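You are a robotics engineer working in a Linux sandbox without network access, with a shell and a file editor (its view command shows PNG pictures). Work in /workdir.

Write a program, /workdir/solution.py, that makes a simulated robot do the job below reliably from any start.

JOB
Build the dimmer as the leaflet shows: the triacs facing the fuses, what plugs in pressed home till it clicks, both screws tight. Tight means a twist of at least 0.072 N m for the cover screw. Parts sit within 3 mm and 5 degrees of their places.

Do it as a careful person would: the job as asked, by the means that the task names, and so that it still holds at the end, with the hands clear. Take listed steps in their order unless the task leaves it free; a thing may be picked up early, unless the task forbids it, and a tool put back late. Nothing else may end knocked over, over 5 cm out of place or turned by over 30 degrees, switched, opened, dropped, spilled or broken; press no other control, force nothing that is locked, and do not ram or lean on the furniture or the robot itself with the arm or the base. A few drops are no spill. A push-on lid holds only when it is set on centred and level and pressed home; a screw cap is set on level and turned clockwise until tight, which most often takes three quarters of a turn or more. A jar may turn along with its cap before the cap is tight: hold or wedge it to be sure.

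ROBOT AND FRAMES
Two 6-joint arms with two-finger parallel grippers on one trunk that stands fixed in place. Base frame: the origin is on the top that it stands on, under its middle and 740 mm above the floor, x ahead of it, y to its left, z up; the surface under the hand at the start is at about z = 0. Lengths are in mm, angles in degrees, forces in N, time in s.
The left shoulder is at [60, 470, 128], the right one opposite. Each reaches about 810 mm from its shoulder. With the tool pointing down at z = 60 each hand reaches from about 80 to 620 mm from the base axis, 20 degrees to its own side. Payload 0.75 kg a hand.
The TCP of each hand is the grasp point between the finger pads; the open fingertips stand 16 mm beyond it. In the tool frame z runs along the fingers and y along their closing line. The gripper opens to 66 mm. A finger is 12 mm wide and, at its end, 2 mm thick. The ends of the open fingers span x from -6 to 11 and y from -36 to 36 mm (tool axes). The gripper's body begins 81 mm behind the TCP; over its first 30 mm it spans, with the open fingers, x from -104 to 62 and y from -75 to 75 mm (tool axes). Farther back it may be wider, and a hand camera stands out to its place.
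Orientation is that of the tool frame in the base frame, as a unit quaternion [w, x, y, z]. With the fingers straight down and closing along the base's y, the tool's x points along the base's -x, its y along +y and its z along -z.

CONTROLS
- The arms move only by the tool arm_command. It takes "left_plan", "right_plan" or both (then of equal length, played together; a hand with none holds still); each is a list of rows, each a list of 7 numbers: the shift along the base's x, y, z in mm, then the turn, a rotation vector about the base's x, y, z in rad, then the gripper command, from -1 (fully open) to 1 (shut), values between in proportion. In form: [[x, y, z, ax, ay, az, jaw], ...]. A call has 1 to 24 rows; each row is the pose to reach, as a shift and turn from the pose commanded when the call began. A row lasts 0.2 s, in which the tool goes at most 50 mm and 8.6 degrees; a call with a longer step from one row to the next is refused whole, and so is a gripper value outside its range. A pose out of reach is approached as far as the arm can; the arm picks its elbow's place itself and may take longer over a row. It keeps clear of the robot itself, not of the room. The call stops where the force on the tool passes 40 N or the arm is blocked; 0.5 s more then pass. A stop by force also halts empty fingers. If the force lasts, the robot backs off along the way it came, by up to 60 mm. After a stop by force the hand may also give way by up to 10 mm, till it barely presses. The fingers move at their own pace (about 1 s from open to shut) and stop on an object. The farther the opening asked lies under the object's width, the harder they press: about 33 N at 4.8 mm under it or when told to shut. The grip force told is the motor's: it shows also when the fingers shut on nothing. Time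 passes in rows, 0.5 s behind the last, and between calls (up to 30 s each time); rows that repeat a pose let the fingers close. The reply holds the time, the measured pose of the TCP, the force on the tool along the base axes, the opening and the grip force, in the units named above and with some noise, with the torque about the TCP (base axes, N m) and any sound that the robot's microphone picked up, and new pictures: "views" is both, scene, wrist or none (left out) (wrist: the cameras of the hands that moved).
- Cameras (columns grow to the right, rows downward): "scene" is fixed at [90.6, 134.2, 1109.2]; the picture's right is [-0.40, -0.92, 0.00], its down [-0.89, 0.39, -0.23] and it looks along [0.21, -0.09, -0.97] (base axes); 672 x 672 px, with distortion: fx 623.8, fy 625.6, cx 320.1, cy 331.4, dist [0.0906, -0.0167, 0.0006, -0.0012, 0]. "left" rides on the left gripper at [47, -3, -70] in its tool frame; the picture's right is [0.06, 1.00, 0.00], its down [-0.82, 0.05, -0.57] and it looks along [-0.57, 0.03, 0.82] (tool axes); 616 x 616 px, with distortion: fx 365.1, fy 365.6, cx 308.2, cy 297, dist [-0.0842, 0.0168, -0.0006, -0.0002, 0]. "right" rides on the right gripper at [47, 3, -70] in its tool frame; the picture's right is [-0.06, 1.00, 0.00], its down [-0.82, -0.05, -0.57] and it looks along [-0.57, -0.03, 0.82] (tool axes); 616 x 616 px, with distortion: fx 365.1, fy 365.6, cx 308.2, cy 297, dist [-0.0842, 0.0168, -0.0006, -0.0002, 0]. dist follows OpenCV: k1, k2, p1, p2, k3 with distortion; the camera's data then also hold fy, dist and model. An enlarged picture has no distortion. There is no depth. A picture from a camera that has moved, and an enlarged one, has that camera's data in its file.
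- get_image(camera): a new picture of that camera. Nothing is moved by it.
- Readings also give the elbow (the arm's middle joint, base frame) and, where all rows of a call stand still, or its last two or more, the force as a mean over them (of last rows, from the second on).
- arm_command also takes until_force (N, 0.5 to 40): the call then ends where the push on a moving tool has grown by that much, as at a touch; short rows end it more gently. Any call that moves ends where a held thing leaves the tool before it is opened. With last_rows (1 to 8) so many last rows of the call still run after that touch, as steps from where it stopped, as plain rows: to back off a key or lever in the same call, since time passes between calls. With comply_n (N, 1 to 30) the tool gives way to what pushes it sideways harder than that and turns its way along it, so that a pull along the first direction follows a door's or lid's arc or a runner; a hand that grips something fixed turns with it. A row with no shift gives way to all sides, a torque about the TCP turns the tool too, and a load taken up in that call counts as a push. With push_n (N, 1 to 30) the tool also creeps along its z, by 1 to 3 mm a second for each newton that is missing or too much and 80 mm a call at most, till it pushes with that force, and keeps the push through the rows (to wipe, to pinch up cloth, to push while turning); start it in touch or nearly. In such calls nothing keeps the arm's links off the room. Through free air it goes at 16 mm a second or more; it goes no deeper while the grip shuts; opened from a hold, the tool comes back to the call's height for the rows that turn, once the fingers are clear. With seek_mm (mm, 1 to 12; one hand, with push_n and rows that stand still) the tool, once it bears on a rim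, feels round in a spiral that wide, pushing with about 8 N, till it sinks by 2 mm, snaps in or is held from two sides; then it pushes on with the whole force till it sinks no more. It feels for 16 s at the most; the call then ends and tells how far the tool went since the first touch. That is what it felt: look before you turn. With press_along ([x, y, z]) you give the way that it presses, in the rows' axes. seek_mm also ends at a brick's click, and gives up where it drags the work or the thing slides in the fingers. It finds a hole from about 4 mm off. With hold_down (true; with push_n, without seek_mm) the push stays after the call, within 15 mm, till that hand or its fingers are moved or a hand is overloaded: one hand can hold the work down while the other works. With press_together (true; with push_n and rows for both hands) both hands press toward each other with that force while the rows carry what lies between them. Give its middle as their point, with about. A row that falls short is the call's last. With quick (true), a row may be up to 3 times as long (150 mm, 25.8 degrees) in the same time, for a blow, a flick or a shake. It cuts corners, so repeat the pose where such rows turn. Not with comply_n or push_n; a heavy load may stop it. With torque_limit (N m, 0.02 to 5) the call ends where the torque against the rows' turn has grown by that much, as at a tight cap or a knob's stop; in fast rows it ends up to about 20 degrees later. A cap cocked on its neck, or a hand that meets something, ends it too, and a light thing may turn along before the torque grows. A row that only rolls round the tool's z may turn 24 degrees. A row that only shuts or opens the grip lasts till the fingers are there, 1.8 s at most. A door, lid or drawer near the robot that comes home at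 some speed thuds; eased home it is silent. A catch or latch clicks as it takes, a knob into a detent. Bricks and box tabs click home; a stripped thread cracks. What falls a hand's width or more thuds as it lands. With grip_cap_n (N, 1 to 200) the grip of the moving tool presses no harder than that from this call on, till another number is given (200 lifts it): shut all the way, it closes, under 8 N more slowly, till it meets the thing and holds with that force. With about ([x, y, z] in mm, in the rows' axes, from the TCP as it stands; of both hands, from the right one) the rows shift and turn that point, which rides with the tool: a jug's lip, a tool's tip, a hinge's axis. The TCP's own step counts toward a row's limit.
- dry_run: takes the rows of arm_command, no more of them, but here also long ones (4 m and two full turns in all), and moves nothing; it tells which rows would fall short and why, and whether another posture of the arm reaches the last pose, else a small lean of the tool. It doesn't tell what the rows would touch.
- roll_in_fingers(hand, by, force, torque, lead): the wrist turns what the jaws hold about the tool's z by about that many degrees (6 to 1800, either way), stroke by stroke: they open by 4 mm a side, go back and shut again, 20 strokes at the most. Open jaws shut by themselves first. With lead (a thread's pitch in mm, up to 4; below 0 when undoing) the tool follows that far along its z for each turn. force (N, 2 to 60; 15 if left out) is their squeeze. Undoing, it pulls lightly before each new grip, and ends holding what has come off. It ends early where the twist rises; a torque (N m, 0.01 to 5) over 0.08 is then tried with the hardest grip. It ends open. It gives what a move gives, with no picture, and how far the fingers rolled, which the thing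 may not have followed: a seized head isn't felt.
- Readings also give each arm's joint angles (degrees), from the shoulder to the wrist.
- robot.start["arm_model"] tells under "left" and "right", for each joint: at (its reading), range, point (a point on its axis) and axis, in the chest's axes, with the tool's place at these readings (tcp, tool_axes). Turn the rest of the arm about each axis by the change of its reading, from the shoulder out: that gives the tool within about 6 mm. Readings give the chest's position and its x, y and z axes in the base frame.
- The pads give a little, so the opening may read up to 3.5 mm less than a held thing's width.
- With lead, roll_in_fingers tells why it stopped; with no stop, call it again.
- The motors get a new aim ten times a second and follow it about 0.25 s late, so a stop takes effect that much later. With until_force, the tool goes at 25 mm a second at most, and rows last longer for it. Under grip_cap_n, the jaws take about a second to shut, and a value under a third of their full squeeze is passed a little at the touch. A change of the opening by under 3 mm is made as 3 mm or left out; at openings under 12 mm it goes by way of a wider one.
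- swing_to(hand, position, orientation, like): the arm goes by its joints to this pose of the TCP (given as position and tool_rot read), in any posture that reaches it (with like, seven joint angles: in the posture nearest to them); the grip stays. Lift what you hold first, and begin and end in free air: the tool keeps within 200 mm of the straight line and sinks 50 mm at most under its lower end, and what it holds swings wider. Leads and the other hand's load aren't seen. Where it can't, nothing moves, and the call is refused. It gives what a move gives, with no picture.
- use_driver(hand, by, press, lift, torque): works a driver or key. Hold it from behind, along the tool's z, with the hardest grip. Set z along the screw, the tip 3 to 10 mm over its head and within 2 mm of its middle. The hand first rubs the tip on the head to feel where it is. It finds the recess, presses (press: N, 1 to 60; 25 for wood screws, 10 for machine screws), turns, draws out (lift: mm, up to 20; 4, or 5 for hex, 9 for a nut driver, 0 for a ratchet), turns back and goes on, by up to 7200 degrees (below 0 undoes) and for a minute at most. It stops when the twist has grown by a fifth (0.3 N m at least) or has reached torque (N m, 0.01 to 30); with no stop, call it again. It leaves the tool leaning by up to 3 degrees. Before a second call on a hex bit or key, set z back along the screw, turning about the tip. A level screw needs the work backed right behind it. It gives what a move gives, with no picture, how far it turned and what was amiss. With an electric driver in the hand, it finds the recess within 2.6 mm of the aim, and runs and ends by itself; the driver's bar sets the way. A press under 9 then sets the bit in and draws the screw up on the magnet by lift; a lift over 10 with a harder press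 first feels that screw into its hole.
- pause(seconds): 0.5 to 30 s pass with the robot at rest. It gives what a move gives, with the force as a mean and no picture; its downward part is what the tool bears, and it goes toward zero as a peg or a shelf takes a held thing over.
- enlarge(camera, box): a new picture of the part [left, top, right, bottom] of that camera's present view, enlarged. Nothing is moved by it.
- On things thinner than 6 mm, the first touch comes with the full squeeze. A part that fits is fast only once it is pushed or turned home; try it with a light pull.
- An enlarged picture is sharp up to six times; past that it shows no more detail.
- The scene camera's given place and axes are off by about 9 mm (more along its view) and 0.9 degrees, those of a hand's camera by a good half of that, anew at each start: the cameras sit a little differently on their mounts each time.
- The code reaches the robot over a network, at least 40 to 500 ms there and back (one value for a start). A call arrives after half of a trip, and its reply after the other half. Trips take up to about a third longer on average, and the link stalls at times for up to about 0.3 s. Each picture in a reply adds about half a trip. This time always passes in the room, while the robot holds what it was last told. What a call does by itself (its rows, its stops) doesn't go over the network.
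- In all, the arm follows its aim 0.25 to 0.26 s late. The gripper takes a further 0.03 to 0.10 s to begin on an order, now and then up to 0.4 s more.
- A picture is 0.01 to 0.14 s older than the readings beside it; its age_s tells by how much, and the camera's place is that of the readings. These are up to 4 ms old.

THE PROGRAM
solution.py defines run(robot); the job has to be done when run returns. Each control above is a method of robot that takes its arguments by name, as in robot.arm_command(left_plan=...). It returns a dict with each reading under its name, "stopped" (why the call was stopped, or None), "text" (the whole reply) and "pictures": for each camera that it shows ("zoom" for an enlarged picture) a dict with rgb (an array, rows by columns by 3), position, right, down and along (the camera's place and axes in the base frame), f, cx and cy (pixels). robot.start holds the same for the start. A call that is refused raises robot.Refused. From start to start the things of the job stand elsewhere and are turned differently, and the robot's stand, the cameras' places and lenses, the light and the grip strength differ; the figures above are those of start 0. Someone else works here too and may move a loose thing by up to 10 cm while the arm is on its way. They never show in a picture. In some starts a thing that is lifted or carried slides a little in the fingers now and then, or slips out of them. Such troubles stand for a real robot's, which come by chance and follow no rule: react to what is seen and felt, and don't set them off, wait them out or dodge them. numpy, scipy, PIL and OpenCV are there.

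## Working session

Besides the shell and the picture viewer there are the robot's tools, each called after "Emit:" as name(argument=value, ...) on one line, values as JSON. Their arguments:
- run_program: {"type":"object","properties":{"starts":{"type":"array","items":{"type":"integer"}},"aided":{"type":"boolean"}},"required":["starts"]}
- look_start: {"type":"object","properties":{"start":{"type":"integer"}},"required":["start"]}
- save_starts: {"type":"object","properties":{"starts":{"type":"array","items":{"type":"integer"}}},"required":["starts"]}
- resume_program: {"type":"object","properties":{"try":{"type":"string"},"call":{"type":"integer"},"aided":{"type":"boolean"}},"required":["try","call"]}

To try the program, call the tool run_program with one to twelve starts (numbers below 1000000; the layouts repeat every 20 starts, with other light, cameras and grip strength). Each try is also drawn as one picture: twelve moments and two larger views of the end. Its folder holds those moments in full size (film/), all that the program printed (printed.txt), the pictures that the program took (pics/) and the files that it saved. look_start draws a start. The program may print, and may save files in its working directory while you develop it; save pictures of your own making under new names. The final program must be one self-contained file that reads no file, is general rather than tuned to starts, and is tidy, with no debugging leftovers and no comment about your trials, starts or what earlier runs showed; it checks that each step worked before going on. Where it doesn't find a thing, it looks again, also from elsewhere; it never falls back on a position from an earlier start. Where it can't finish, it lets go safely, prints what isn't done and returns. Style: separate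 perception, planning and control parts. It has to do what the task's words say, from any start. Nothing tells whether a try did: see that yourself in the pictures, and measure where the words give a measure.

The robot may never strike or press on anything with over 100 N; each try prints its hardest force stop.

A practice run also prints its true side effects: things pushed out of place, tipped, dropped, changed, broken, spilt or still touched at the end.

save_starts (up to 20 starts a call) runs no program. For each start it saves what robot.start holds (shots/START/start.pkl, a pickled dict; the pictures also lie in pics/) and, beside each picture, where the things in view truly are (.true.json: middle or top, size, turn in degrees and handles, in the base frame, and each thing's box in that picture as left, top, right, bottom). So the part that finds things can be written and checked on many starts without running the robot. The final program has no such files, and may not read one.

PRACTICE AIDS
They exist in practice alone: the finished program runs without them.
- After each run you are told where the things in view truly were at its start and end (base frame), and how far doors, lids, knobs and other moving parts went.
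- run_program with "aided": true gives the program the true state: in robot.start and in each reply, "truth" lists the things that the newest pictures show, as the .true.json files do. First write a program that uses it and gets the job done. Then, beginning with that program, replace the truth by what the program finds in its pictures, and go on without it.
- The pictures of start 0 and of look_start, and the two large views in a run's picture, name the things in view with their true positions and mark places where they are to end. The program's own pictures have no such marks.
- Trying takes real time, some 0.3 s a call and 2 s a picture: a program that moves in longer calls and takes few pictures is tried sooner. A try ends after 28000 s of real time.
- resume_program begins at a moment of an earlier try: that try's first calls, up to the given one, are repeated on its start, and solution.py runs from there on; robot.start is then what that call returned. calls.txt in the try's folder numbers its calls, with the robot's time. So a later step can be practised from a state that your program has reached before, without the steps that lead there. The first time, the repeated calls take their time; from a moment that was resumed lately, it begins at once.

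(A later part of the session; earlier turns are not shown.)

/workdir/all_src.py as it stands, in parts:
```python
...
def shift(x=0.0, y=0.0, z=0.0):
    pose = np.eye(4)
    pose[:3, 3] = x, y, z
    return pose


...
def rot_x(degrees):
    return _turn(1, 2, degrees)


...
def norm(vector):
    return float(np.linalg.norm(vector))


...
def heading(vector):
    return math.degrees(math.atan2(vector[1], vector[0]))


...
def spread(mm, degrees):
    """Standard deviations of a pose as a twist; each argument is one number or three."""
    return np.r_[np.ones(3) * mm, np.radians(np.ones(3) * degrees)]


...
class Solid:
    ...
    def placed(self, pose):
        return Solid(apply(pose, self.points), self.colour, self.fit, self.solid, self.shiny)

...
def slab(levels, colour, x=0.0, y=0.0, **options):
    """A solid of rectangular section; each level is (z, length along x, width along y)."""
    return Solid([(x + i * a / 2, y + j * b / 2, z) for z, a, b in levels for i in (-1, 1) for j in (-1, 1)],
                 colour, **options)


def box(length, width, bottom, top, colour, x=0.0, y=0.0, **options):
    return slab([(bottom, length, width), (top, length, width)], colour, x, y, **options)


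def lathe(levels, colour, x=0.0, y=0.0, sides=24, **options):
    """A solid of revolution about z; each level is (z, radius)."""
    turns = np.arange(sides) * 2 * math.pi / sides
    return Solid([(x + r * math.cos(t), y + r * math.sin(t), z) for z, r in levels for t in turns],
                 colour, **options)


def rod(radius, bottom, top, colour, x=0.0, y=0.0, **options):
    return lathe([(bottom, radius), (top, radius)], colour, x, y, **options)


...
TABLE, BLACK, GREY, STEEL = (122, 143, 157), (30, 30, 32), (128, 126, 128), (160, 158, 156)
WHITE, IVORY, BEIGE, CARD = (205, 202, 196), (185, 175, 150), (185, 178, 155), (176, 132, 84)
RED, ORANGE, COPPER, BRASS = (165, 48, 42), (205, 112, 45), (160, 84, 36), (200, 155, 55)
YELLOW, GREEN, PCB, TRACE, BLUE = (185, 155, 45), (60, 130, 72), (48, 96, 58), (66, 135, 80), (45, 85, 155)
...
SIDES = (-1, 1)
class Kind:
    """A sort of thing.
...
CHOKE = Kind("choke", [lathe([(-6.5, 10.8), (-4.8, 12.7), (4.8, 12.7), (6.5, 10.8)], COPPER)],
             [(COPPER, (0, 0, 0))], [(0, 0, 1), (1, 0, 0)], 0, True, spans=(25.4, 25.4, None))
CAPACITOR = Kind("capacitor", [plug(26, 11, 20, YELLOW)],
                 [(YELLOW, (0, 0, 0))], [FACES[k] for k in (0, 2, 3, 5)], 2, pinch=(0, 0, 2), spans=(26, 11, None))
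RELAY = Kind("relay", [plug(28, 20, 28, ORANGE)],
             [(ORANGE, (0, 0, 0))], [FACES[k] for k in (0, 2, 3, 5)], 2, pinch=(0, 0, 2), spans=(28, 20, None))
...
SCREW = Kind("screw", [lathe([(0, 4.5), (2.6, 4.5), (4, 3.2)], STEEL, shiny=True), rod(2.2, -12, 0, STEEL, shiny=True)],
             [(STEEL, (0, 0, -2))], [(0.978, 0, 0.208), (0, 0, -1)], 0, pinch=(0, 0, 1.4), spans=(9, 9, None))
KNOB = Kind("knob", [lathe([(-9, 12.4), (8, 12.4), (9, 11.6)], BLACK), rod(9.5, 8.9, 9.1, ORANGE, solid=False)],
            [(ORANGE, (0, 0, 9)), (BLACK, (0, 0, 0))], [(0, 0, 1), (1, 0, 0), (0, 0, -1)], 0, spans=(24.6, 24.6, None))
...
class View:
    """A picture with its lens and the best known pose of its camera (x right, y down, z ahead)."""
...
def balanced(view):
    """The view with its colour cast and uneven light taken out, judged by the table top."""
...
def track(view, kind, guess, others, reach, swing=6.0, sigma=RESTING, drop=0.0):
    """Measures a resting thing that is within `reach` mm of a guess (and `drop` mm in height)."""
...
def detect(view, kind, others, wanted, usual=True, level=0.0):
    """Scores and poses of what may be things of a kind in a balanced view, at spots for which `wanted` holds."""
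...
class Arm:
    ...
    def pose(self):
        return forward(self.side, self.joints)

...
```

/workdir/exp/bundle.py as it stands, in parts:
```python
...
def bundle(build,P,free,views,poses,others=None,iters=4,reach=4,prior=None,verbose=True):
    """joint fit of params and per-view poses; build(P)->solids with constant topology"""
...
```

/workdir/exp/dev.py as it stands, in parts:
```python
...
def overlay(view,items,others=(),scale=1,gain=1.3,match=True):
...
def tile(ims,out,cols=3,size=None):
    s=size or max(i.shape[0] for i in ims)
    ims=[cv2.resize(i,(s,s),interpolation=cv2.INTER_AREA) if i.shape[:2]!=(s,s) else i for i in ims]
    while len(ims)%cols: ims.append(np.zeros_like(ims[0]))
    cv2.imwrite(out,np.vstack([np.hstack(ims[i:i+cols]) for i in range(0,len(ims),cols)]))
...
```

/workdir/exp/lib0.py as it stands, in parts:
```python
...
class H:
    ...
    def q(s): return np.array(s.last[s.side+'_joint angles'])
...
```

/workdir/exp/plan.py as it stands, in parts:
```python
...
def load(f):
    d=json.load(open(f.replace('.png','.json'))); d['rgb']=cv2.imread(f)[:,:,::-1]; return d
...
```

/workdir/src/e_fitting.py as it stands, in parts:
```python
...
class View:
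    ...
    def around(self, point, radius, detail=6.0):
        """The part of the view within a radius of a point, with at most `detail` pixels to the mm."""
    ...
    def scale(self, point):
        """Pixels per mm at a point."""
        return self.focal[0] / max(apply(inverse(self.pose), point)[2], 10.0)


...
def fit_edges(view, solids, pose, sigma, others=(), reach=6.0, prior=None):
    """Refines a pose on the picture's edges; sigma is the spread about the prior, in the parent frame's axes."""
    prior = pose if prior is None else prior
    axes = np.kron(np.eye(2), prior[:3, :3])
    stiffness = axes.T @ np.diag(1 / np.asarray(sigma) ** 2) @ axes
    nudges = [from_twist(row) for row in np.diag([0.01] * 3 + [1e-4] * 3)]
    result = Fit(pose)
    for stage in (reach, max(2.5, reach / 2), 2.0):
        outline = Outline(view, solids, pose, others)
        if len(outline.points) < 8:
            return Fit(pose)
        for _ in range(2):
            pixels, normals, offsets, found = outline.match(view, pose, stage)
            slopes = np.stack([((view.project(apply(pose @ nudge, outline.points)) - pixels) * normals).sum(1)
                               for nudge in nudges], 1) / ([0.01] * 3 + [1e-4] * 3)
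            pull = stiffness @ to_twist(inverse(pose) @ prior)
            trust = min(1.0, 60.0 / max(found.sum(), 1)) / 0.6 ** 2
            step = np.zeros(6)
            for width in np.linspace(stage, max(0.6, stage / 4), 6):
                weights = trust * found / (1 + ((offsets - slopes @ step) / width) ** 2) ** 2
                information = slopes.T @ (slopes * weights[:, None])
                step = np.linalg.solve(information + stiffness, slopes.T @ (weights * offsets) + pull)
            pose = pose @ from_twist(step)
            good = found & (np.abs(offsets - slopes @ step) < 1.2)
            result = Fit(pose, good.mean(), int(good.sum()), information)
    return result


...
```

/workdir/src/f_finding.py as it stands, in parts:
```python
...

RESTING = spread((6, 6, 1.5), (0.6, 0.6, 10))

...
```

View /tmp/a.png

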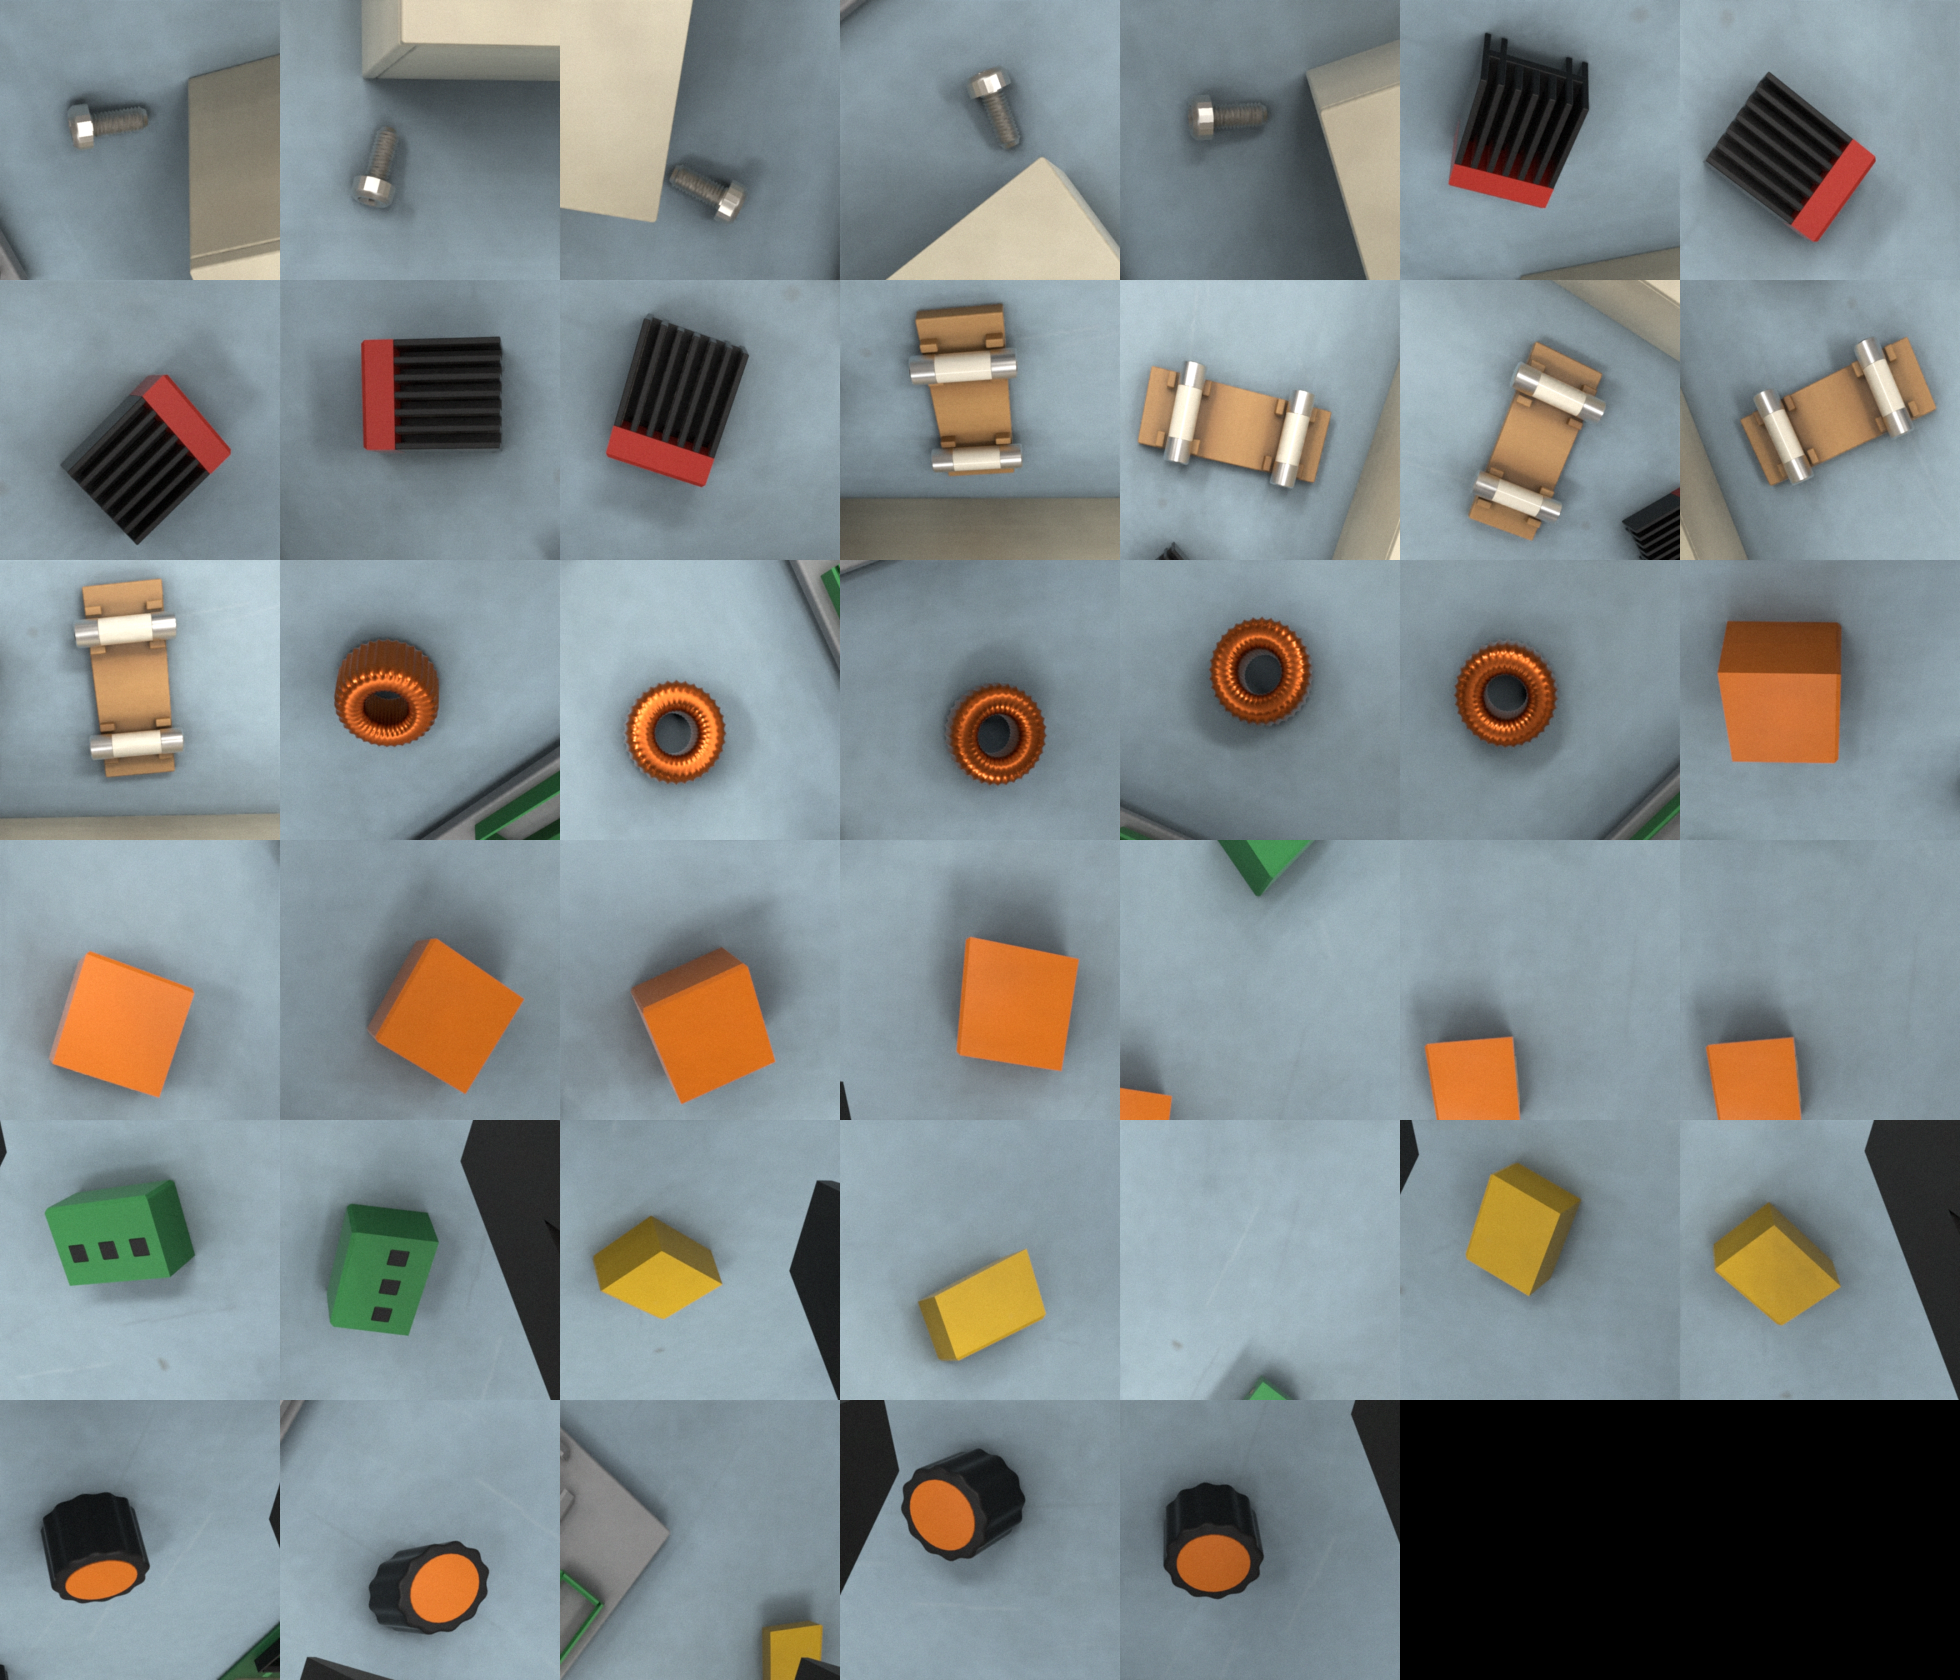

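```bash
cd /workdir && cat > /tmp/t.py <<'E'
from dev import *
Z=pickle.load(open('runs/017_start20/zoom.pkl','rb'))
def c(i,a=0.15,b=0.85): 
    im=Z[i][1]; n=im.shape[0]; return np.clip(im[int(a*n):int(b*n),int(a*n):int(b*n),::-1]*1.25,0,255).astype(np.uint8)
tile([c(0,.2,.7),c(1,.25,.8),c(10,0,1),c(11,0,1),c(20,.1,.8),c(22,.25,.95),c(31,.2,.9),c(33,.1,.8),c(16,.2,.85)],'/tmp/a.png',3,560)
E
./py /tmp/t.py
```

```text
(no output)
```

View /tmp/a.png

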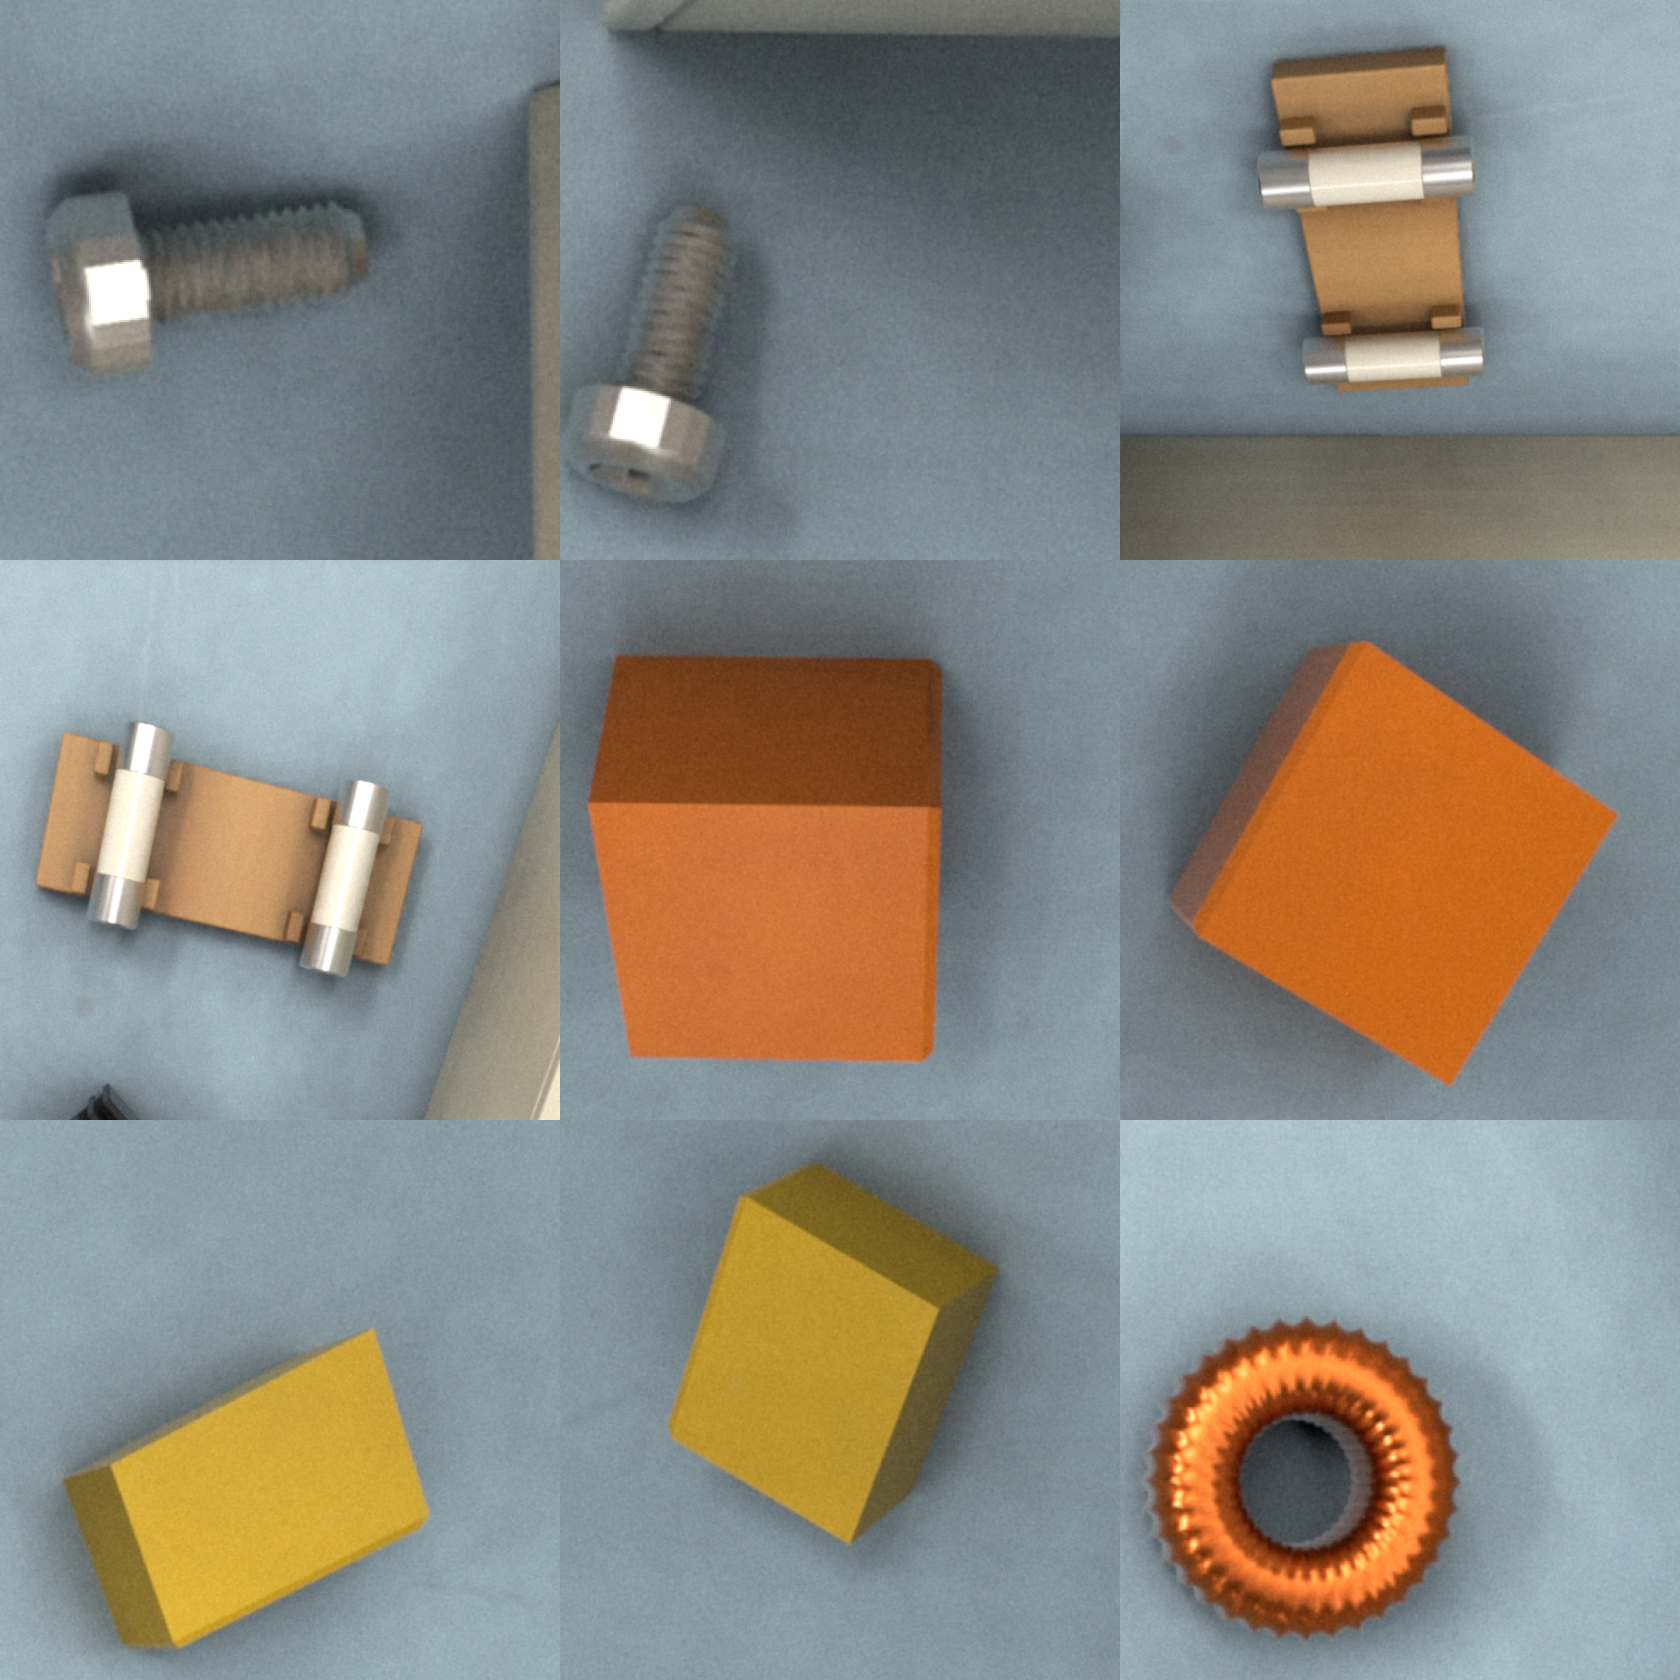

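```bash
cd /workdir && cat > exp/t_model.py <<'E'
from dev import *
import bundle as B
Z=pickle.load(open('runs/017_start20/zoom.pkl','rb'))
def mk(z):
    v=View.__new__(View); v.rgb,v.focal,v.centre,v.pose=z[1:5]; v.dist=np.zeros(5); v._tones={}; v.size=np.array(v.rgb.shape[1::-1]); return v
V=[mk(z) for z in Z]
def holder(P):
    S=[box(P['l'],P['w'],0,P['h'],CARD)]
    for s in SIDES:
        for e in SIDES:
            for f in SIDES: S.append(box(P['pl'],P['pw'],1,P['ph'],CARD,s*P['fx']+e*P['px'],f*P['py']))
        for x in [rod(P['r1'],-P['l1'],P['l1'],WHITE)]+[rod(P['r2'],*sorted((e*P['l1'],e*P['l2'])),STEEL,shiny=True) for e in SIDES]:
            S.append(x.placed(shift(s*P['fx'],0,P['fz'])@rot_x(90)))
    return S
def screw(P): return [lathe([(0,P['r']),(P['h1'],P['r']),(P['h'],P['rt'])],STEEL,shiny=True),lathe([(-P['l'],P['r0']),(-P['l']+1,P['rs']),(0,P['rs'])],(120,115,110),shiny=True)]
def choke(P): return [lathe([(-P['h'],P['ri']),(-P['h1'],P['r']),(P['h1'],P['r']),(P['h'],P['ri'])],COPPER)]
def knob(P): return [lathe([(-9,P['r']),(8,P['r']),(P['h'],P['r2'])],BLACK),rod(P['rc'],P['h']-.1,P['h']+.1,ORANGE,solid=False)]
def plg(col): return lambda P:[slab([(-P['h']/2,P['l']-2*P['c'],P['w']-2*P['c']),(-P['h']/2+P['c2'],P['l'],P['w']),(P['h']/2,P['l'],P['w'])],col)]
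J=[('holder',holder,dict(l=70,w=29,h=6,pl=2.5,pw=5.5,ph=9.5,fx=22,px=6.8,py=12,r1=4.8,r2=5,l1=10,l2=19,fz=11),[10,11,12,13,14],(332,456),None),
 ('screw',screw,dict(r=4.5,h1=2.7,h=4,rt=3.2,l=12,r0=1.5,rs=2.4),[0,1,2,3,4],(398,347),SCREW),
 ('choke',choke,dict(h=6.5,ri=10.8,h1=4.8,r=12.7),[15,16,17,18,19],(222,264),CHOKE),
 ('knob',knob,dict(r=12.4,r2=11.6,h=9,rc=9.5),[35,36,38,39],(299,58),KNOB),
 ('relay',plg(ORANGE),dict(l=28,w=20,h=28,c=1.2,c2=1.2),[20,21,22,23,24],(134,330),RELAY),
 ('cap',plg(YELLOW),dict(l=26,w=11,h=20,c=1.2,c2=1.2),[30,31,33,34],(203,120),CAPACITOR)]
ims=[]
for name,b,P,idx,xy,K in J:
    if name not in sys.argv[1:]: continue
    if K is None: K=Kind('h',b(P),[(CARD,(0,0,6))],turns=2)
    v=balanced(V[idx[1]]); print(name,'median',np.median(V[idx[1]].rgb.reshape(-1,3),0))
    F=detect(v,K,[],lambda p:norm(p[:2]-xy)<30); sc,p=F[0]; print(sc,p[:3,3],p[2,:3])
    ps=[track(V[i],K,p,[],3,4).pose for i in idx]; print(np.array([np.r_[q[:3,3],heading(q[:,0])] for q in ps]))
    P2,ps=B.bundle(b,P,list(P),[V[i] for i in idx],ps,iters=5,reach=5,prior=spread((1,1,.05),(.1,.1,2)))
    ims+=[overlay(V[i],[(b(P2),q)]) for i,q in zip(idx[:3],ps)]
tile(ims,'/tmp/a.png',3,520)
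E
./py exp/t_model.py holder screw choke
```

```text
holder median [125. 132. 137.]
0.7515904765020583 [324.33 451.61  -0.73] [ 0. -0.  1.]
[[324.49 452.26  -2.22   6.2 ]
 [324.73 451.7   -1.62   5.87]
 [323.28 453.61  -0.42   5.98]
 [325.92 454.34  -0.39   6.04]
 [326.41 452.45  -1.34   6.09]]
q [0.38 0.61 0.49 0.55 0.69]
{'l': (73.59, 0.23), 'w': (30.27, 0.1), 'h': (5.75, 0.26), 'pl': (2.79, 0.31), 'pw': (6.11, 0.15), 'ph': (6.94, 0.79), 'fx': (22.32, 0.07), 'px': (7.56, 0.09), 'py': (12.0, 0.14), 'r1': (4.9, 0.1), 'r2': (5.07, 0.06), 'l1': (9.98, 0.04), 'l2': (18.93, 0.07), 'fz': (8.66, 0.31)}
screw median [106. 116. 121.]
0.6280943610901446 [388.21 338.43   4.74] [0.98 0.   0.21]
[[389.6  338.31   4.36  75.3 ]
 [388.74 338.14   3.29  72.91]
 [388.65 339.88   4.67  75.2 ]
 [389.85 339.73   3.77  77.11]
 [389.59 338.14   3.81  75.65]]
q [0.85 0.4  0.51 0.38 0.53]
{'r': (4.56, 0.12), 'h1': (2.33, 1.71), 'h': (4.09, 0.11), 'rt': (3.17, 0.32), 'l': (11.99, 0.12), 'r0': (1.64, 0.25), 'rs': (2.24, 0.05)}
choke median [128. 143. 151.]
0.5901042821277861 [212.6  260.76   2.63] [-0.  0.  1.]
[[215.88 256.22   2.36  10.  ]
 [213.07 260.61   0.44  10.  ]
 [212.37 261.78  -0.43  10.  ]
 [214.98 260.65   1.14  10.  ]
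 [214.44 259.18   0.49  10.  ]]
q [0.3  0.46 0.37 0.37 0.41]
{'h': (6.5, 94.87), 'ri': (10.8, 94.87), 'h1': (5.01, 0.21), 'r': (12.67, 0.04)}
```

View /tmp/a.png

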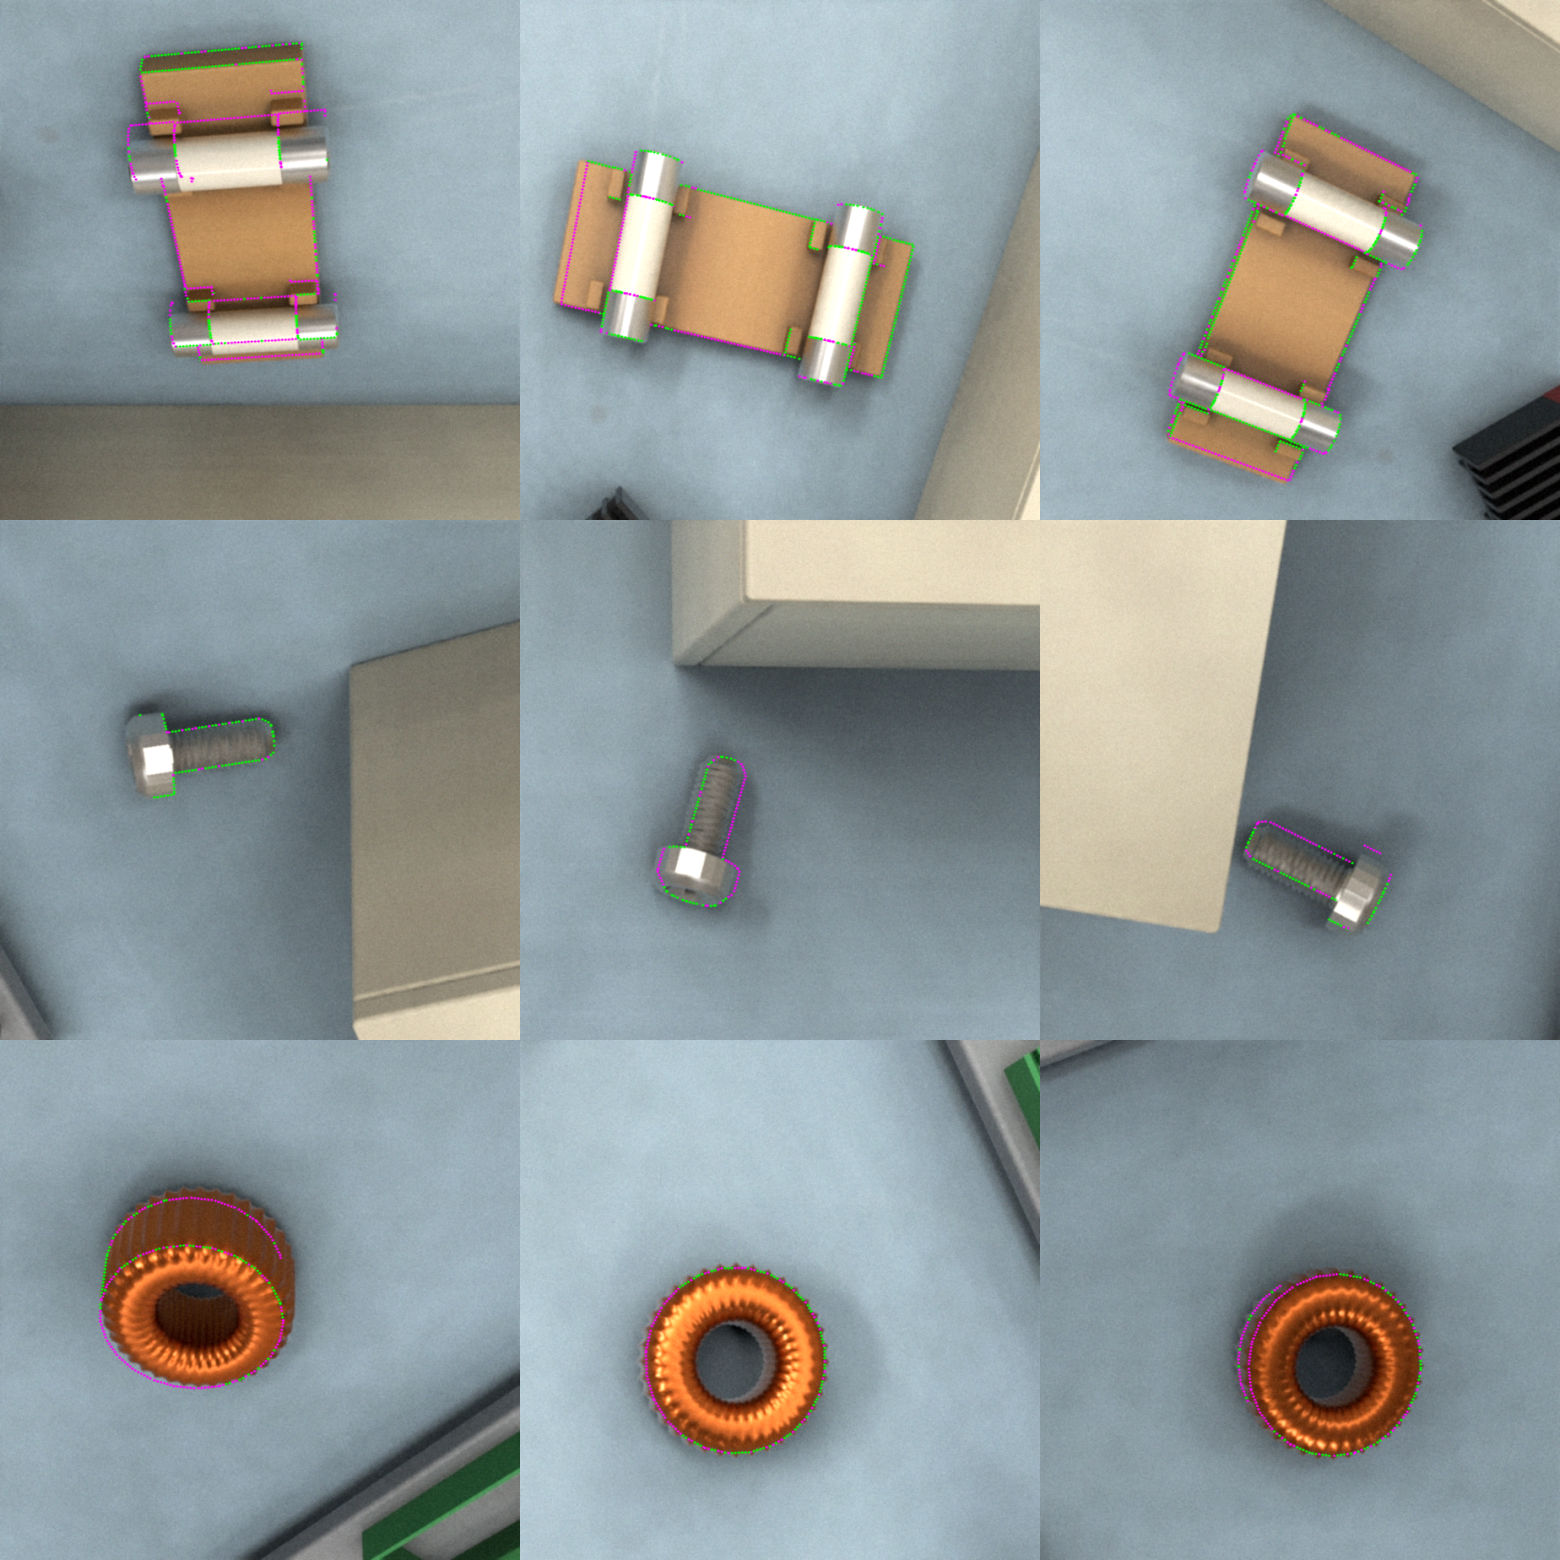

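```bash
cd /workdir && python3 - <<'E'
import re
p='/workdir/src/f_finding.py'; s=open(p).read()
s=s.replace("RESTING = spread((6, 6, 1.5), (0.6, 0.6, 10))","RESTING = spread((6, 6, 0.1), (0.15, 0.15, 10))")
open(p,'w').write(s)
p='/workdir/src/e_fitting.py'; s=open(p).read()
s=s.replace("trust = min(1.0, 60.0 / max(found.sum(), 1)) / 0.6 ** 2","trust = min(1.0, 60.0 / max(found.sum(), 1)) / math.hypot(0.5, 0.2 * view.scale(pose[:3, 3])) ** 2")
open(p,'w').write(s)
p='/workdir/exp/t_model.py'; s=open(p).read()
s=s.replace("l=70,w=29,h=6,pl=2.5,pw=5.5,ph=9.5,fx=22,px=6.8,py=12","l=74,w=30,h=6,pl=2.6,pw=6,ph=9,fx=22,px=7.5,py=12")
s=s.replace("h=6.5,ri=10.8,h1=4.8,r=12.7","h=6.5,ri=10.3,h1=4.5,r=12.2")
s=s.replace("    ps=[track","    V=[v.around(p[:3,3],1e3,7) if i in idx else v for i,v in enumerate(V)]\n    ps=[track")
s=s.replace("prior=spread((1,1,.05),(.1,.1,2))","prior=spread((1,1,.01),(.02,.02,2))").replace("[overlay(V[i],[(b(P2),q)])","[overlay(V[i],[(b(P2),q)],scale=2,gain=1.2)")
s=s.replace("tile(ims,'/tmp/a.png',3,520)","tile(ims,'/tmp/a.png',6,330)")
open(p,'w').write(s)
E
./py exp/t_model.py holder screw choke knob relay cap
```

```text
holder median [125. 132. 137.]
0.8484536855734772 [324.29 451.64   0.  ] [0. 0. 1.]
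[[326.13 452.27   0.     6.2 ]
 [324.27 451.57   0.     6.1 ]
 [323.37 453.21  -0.01   6.02]
 [325.87 454.02  -0.01   6.08]
 [326.01 452.48  -0.     6.07]]
q [0.53 0.64 0.52 0.61 0.67]
{'l': (74.11, 0.39), 'w': (30.23, 0.18), 'h': (5.21, 0.99), 'pl': (2.93, 0.19), 'pw': (5.94, 0.14), 'ph': (9.14, 1.0), 'fx': (22.12, 0.12), 'px': (7.52, 0.08), 'py': (11.59, 0.1), 'r1': (4.81, 0.09), 'r2': (4.95, 0.06), 'l1': (9.84, 0.06), 'l2': (18.66, 0.11), 'fz': (10.27, 0.97)}
screw median [106. 116. 121.]
0.6326859006104056 [388.21 338.44   4.65] [0.98 0.   0.21]
[[389.33 338.43   4.65  75.05]
 [388.49 338.15   4.65  72.06]
 [388.65 339.89   4.65  75.2 ]
 [389.63 340.02   4.65  75.8 ]
 [389.46 338.2    4.65  75.97]]
q [0.82 0.52 0.49 0.55 0.63]
{'r': (4.47, 0.18), 'h1': (2.83, 1.19), 'h': (4.12, 0.18), 'rt': (2.83, 0.58), 'l': (11.96, 0.19), 'r0': (1.61, 0.43), 'rs': (2.13, 0.08)}
choke median [128. 143. 151.]
0.45973727532558745 [211.64 260.9    6.5 ] [0. 0. 1.]
[[213.39 261.08   6.5   10.  ]
 [212.04 261.53   6.5   10.  ]
 [212.69 261.17   6.5   10.  ]
 [215.56 262.05   6.5   10.  ]
 [213.81 260.66   6.49  10.  ]]
q [0.33 0.43 0.4  0.37 0.37]
{'h': (6.64, 0.22), 'ri': (10.76, 0.04), 'h1': (4.81, 0.19), 'r': (12.28, 0.05)}
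knob median [116. 130. 138.]
0.7307828578322035 [286.92  55.16   8.98] [-0.  0.  1.]
[[288.17  54.17   8.98  10.  ]
 [286.85  54.96   8.98  10.  ]
 [289.27  54.18   8.97  10.  ]
 [287.9   54.01   8.97  10.  ]]
q [0.69 0.61 0.64 0.66]
{'r': (12.18, 0.04), 'r2': (11.11, 0.26), 'h': (8.8, 0.08), 'rc': (9.15, 0.03)}
relay median [125. 132. 139.]
0.805537764149809 [122.77 325.8    9.99] [-0.  1.  0.]
[[124.96 327.54   9.99 -58.84]
 [122.75 325.84   9.98 -58.88]
 [124.42 328.94   9.99 -58.76]
 [123.52 327.59   9.98 -58.79]
 [124.55 328.66   9.99 -58.75]]
q [1.   0.73 0.63 0.8  1.  ]
{'l': (27.66, 0.09), 'w': (19.99, 0.21), 'h': (27.76, 0.07), 'c': (0.74, 0.13), 'c2': (0.86, 0.29)}
cap median [117. 131. 137.]
0.7976494216274684 [191.32 118.3    5.49] [-0.  1. -0.]
[[192.32 117.86   5.49 136.93]
 [191.43 118.46   5.49 136.7 ]
 [193.72 117.1    5.5  136.81]
 [192.25 116.95   5.49 136.87]]
q [0.99 0.85 0.96 0.97]
{'l': (25.84, 0.11), 'w': (10.87, 0.11), 'h': (19.96, 0.12), 'c': (0.81, 0.24), 'c2': (0.92, 0.22)}
```

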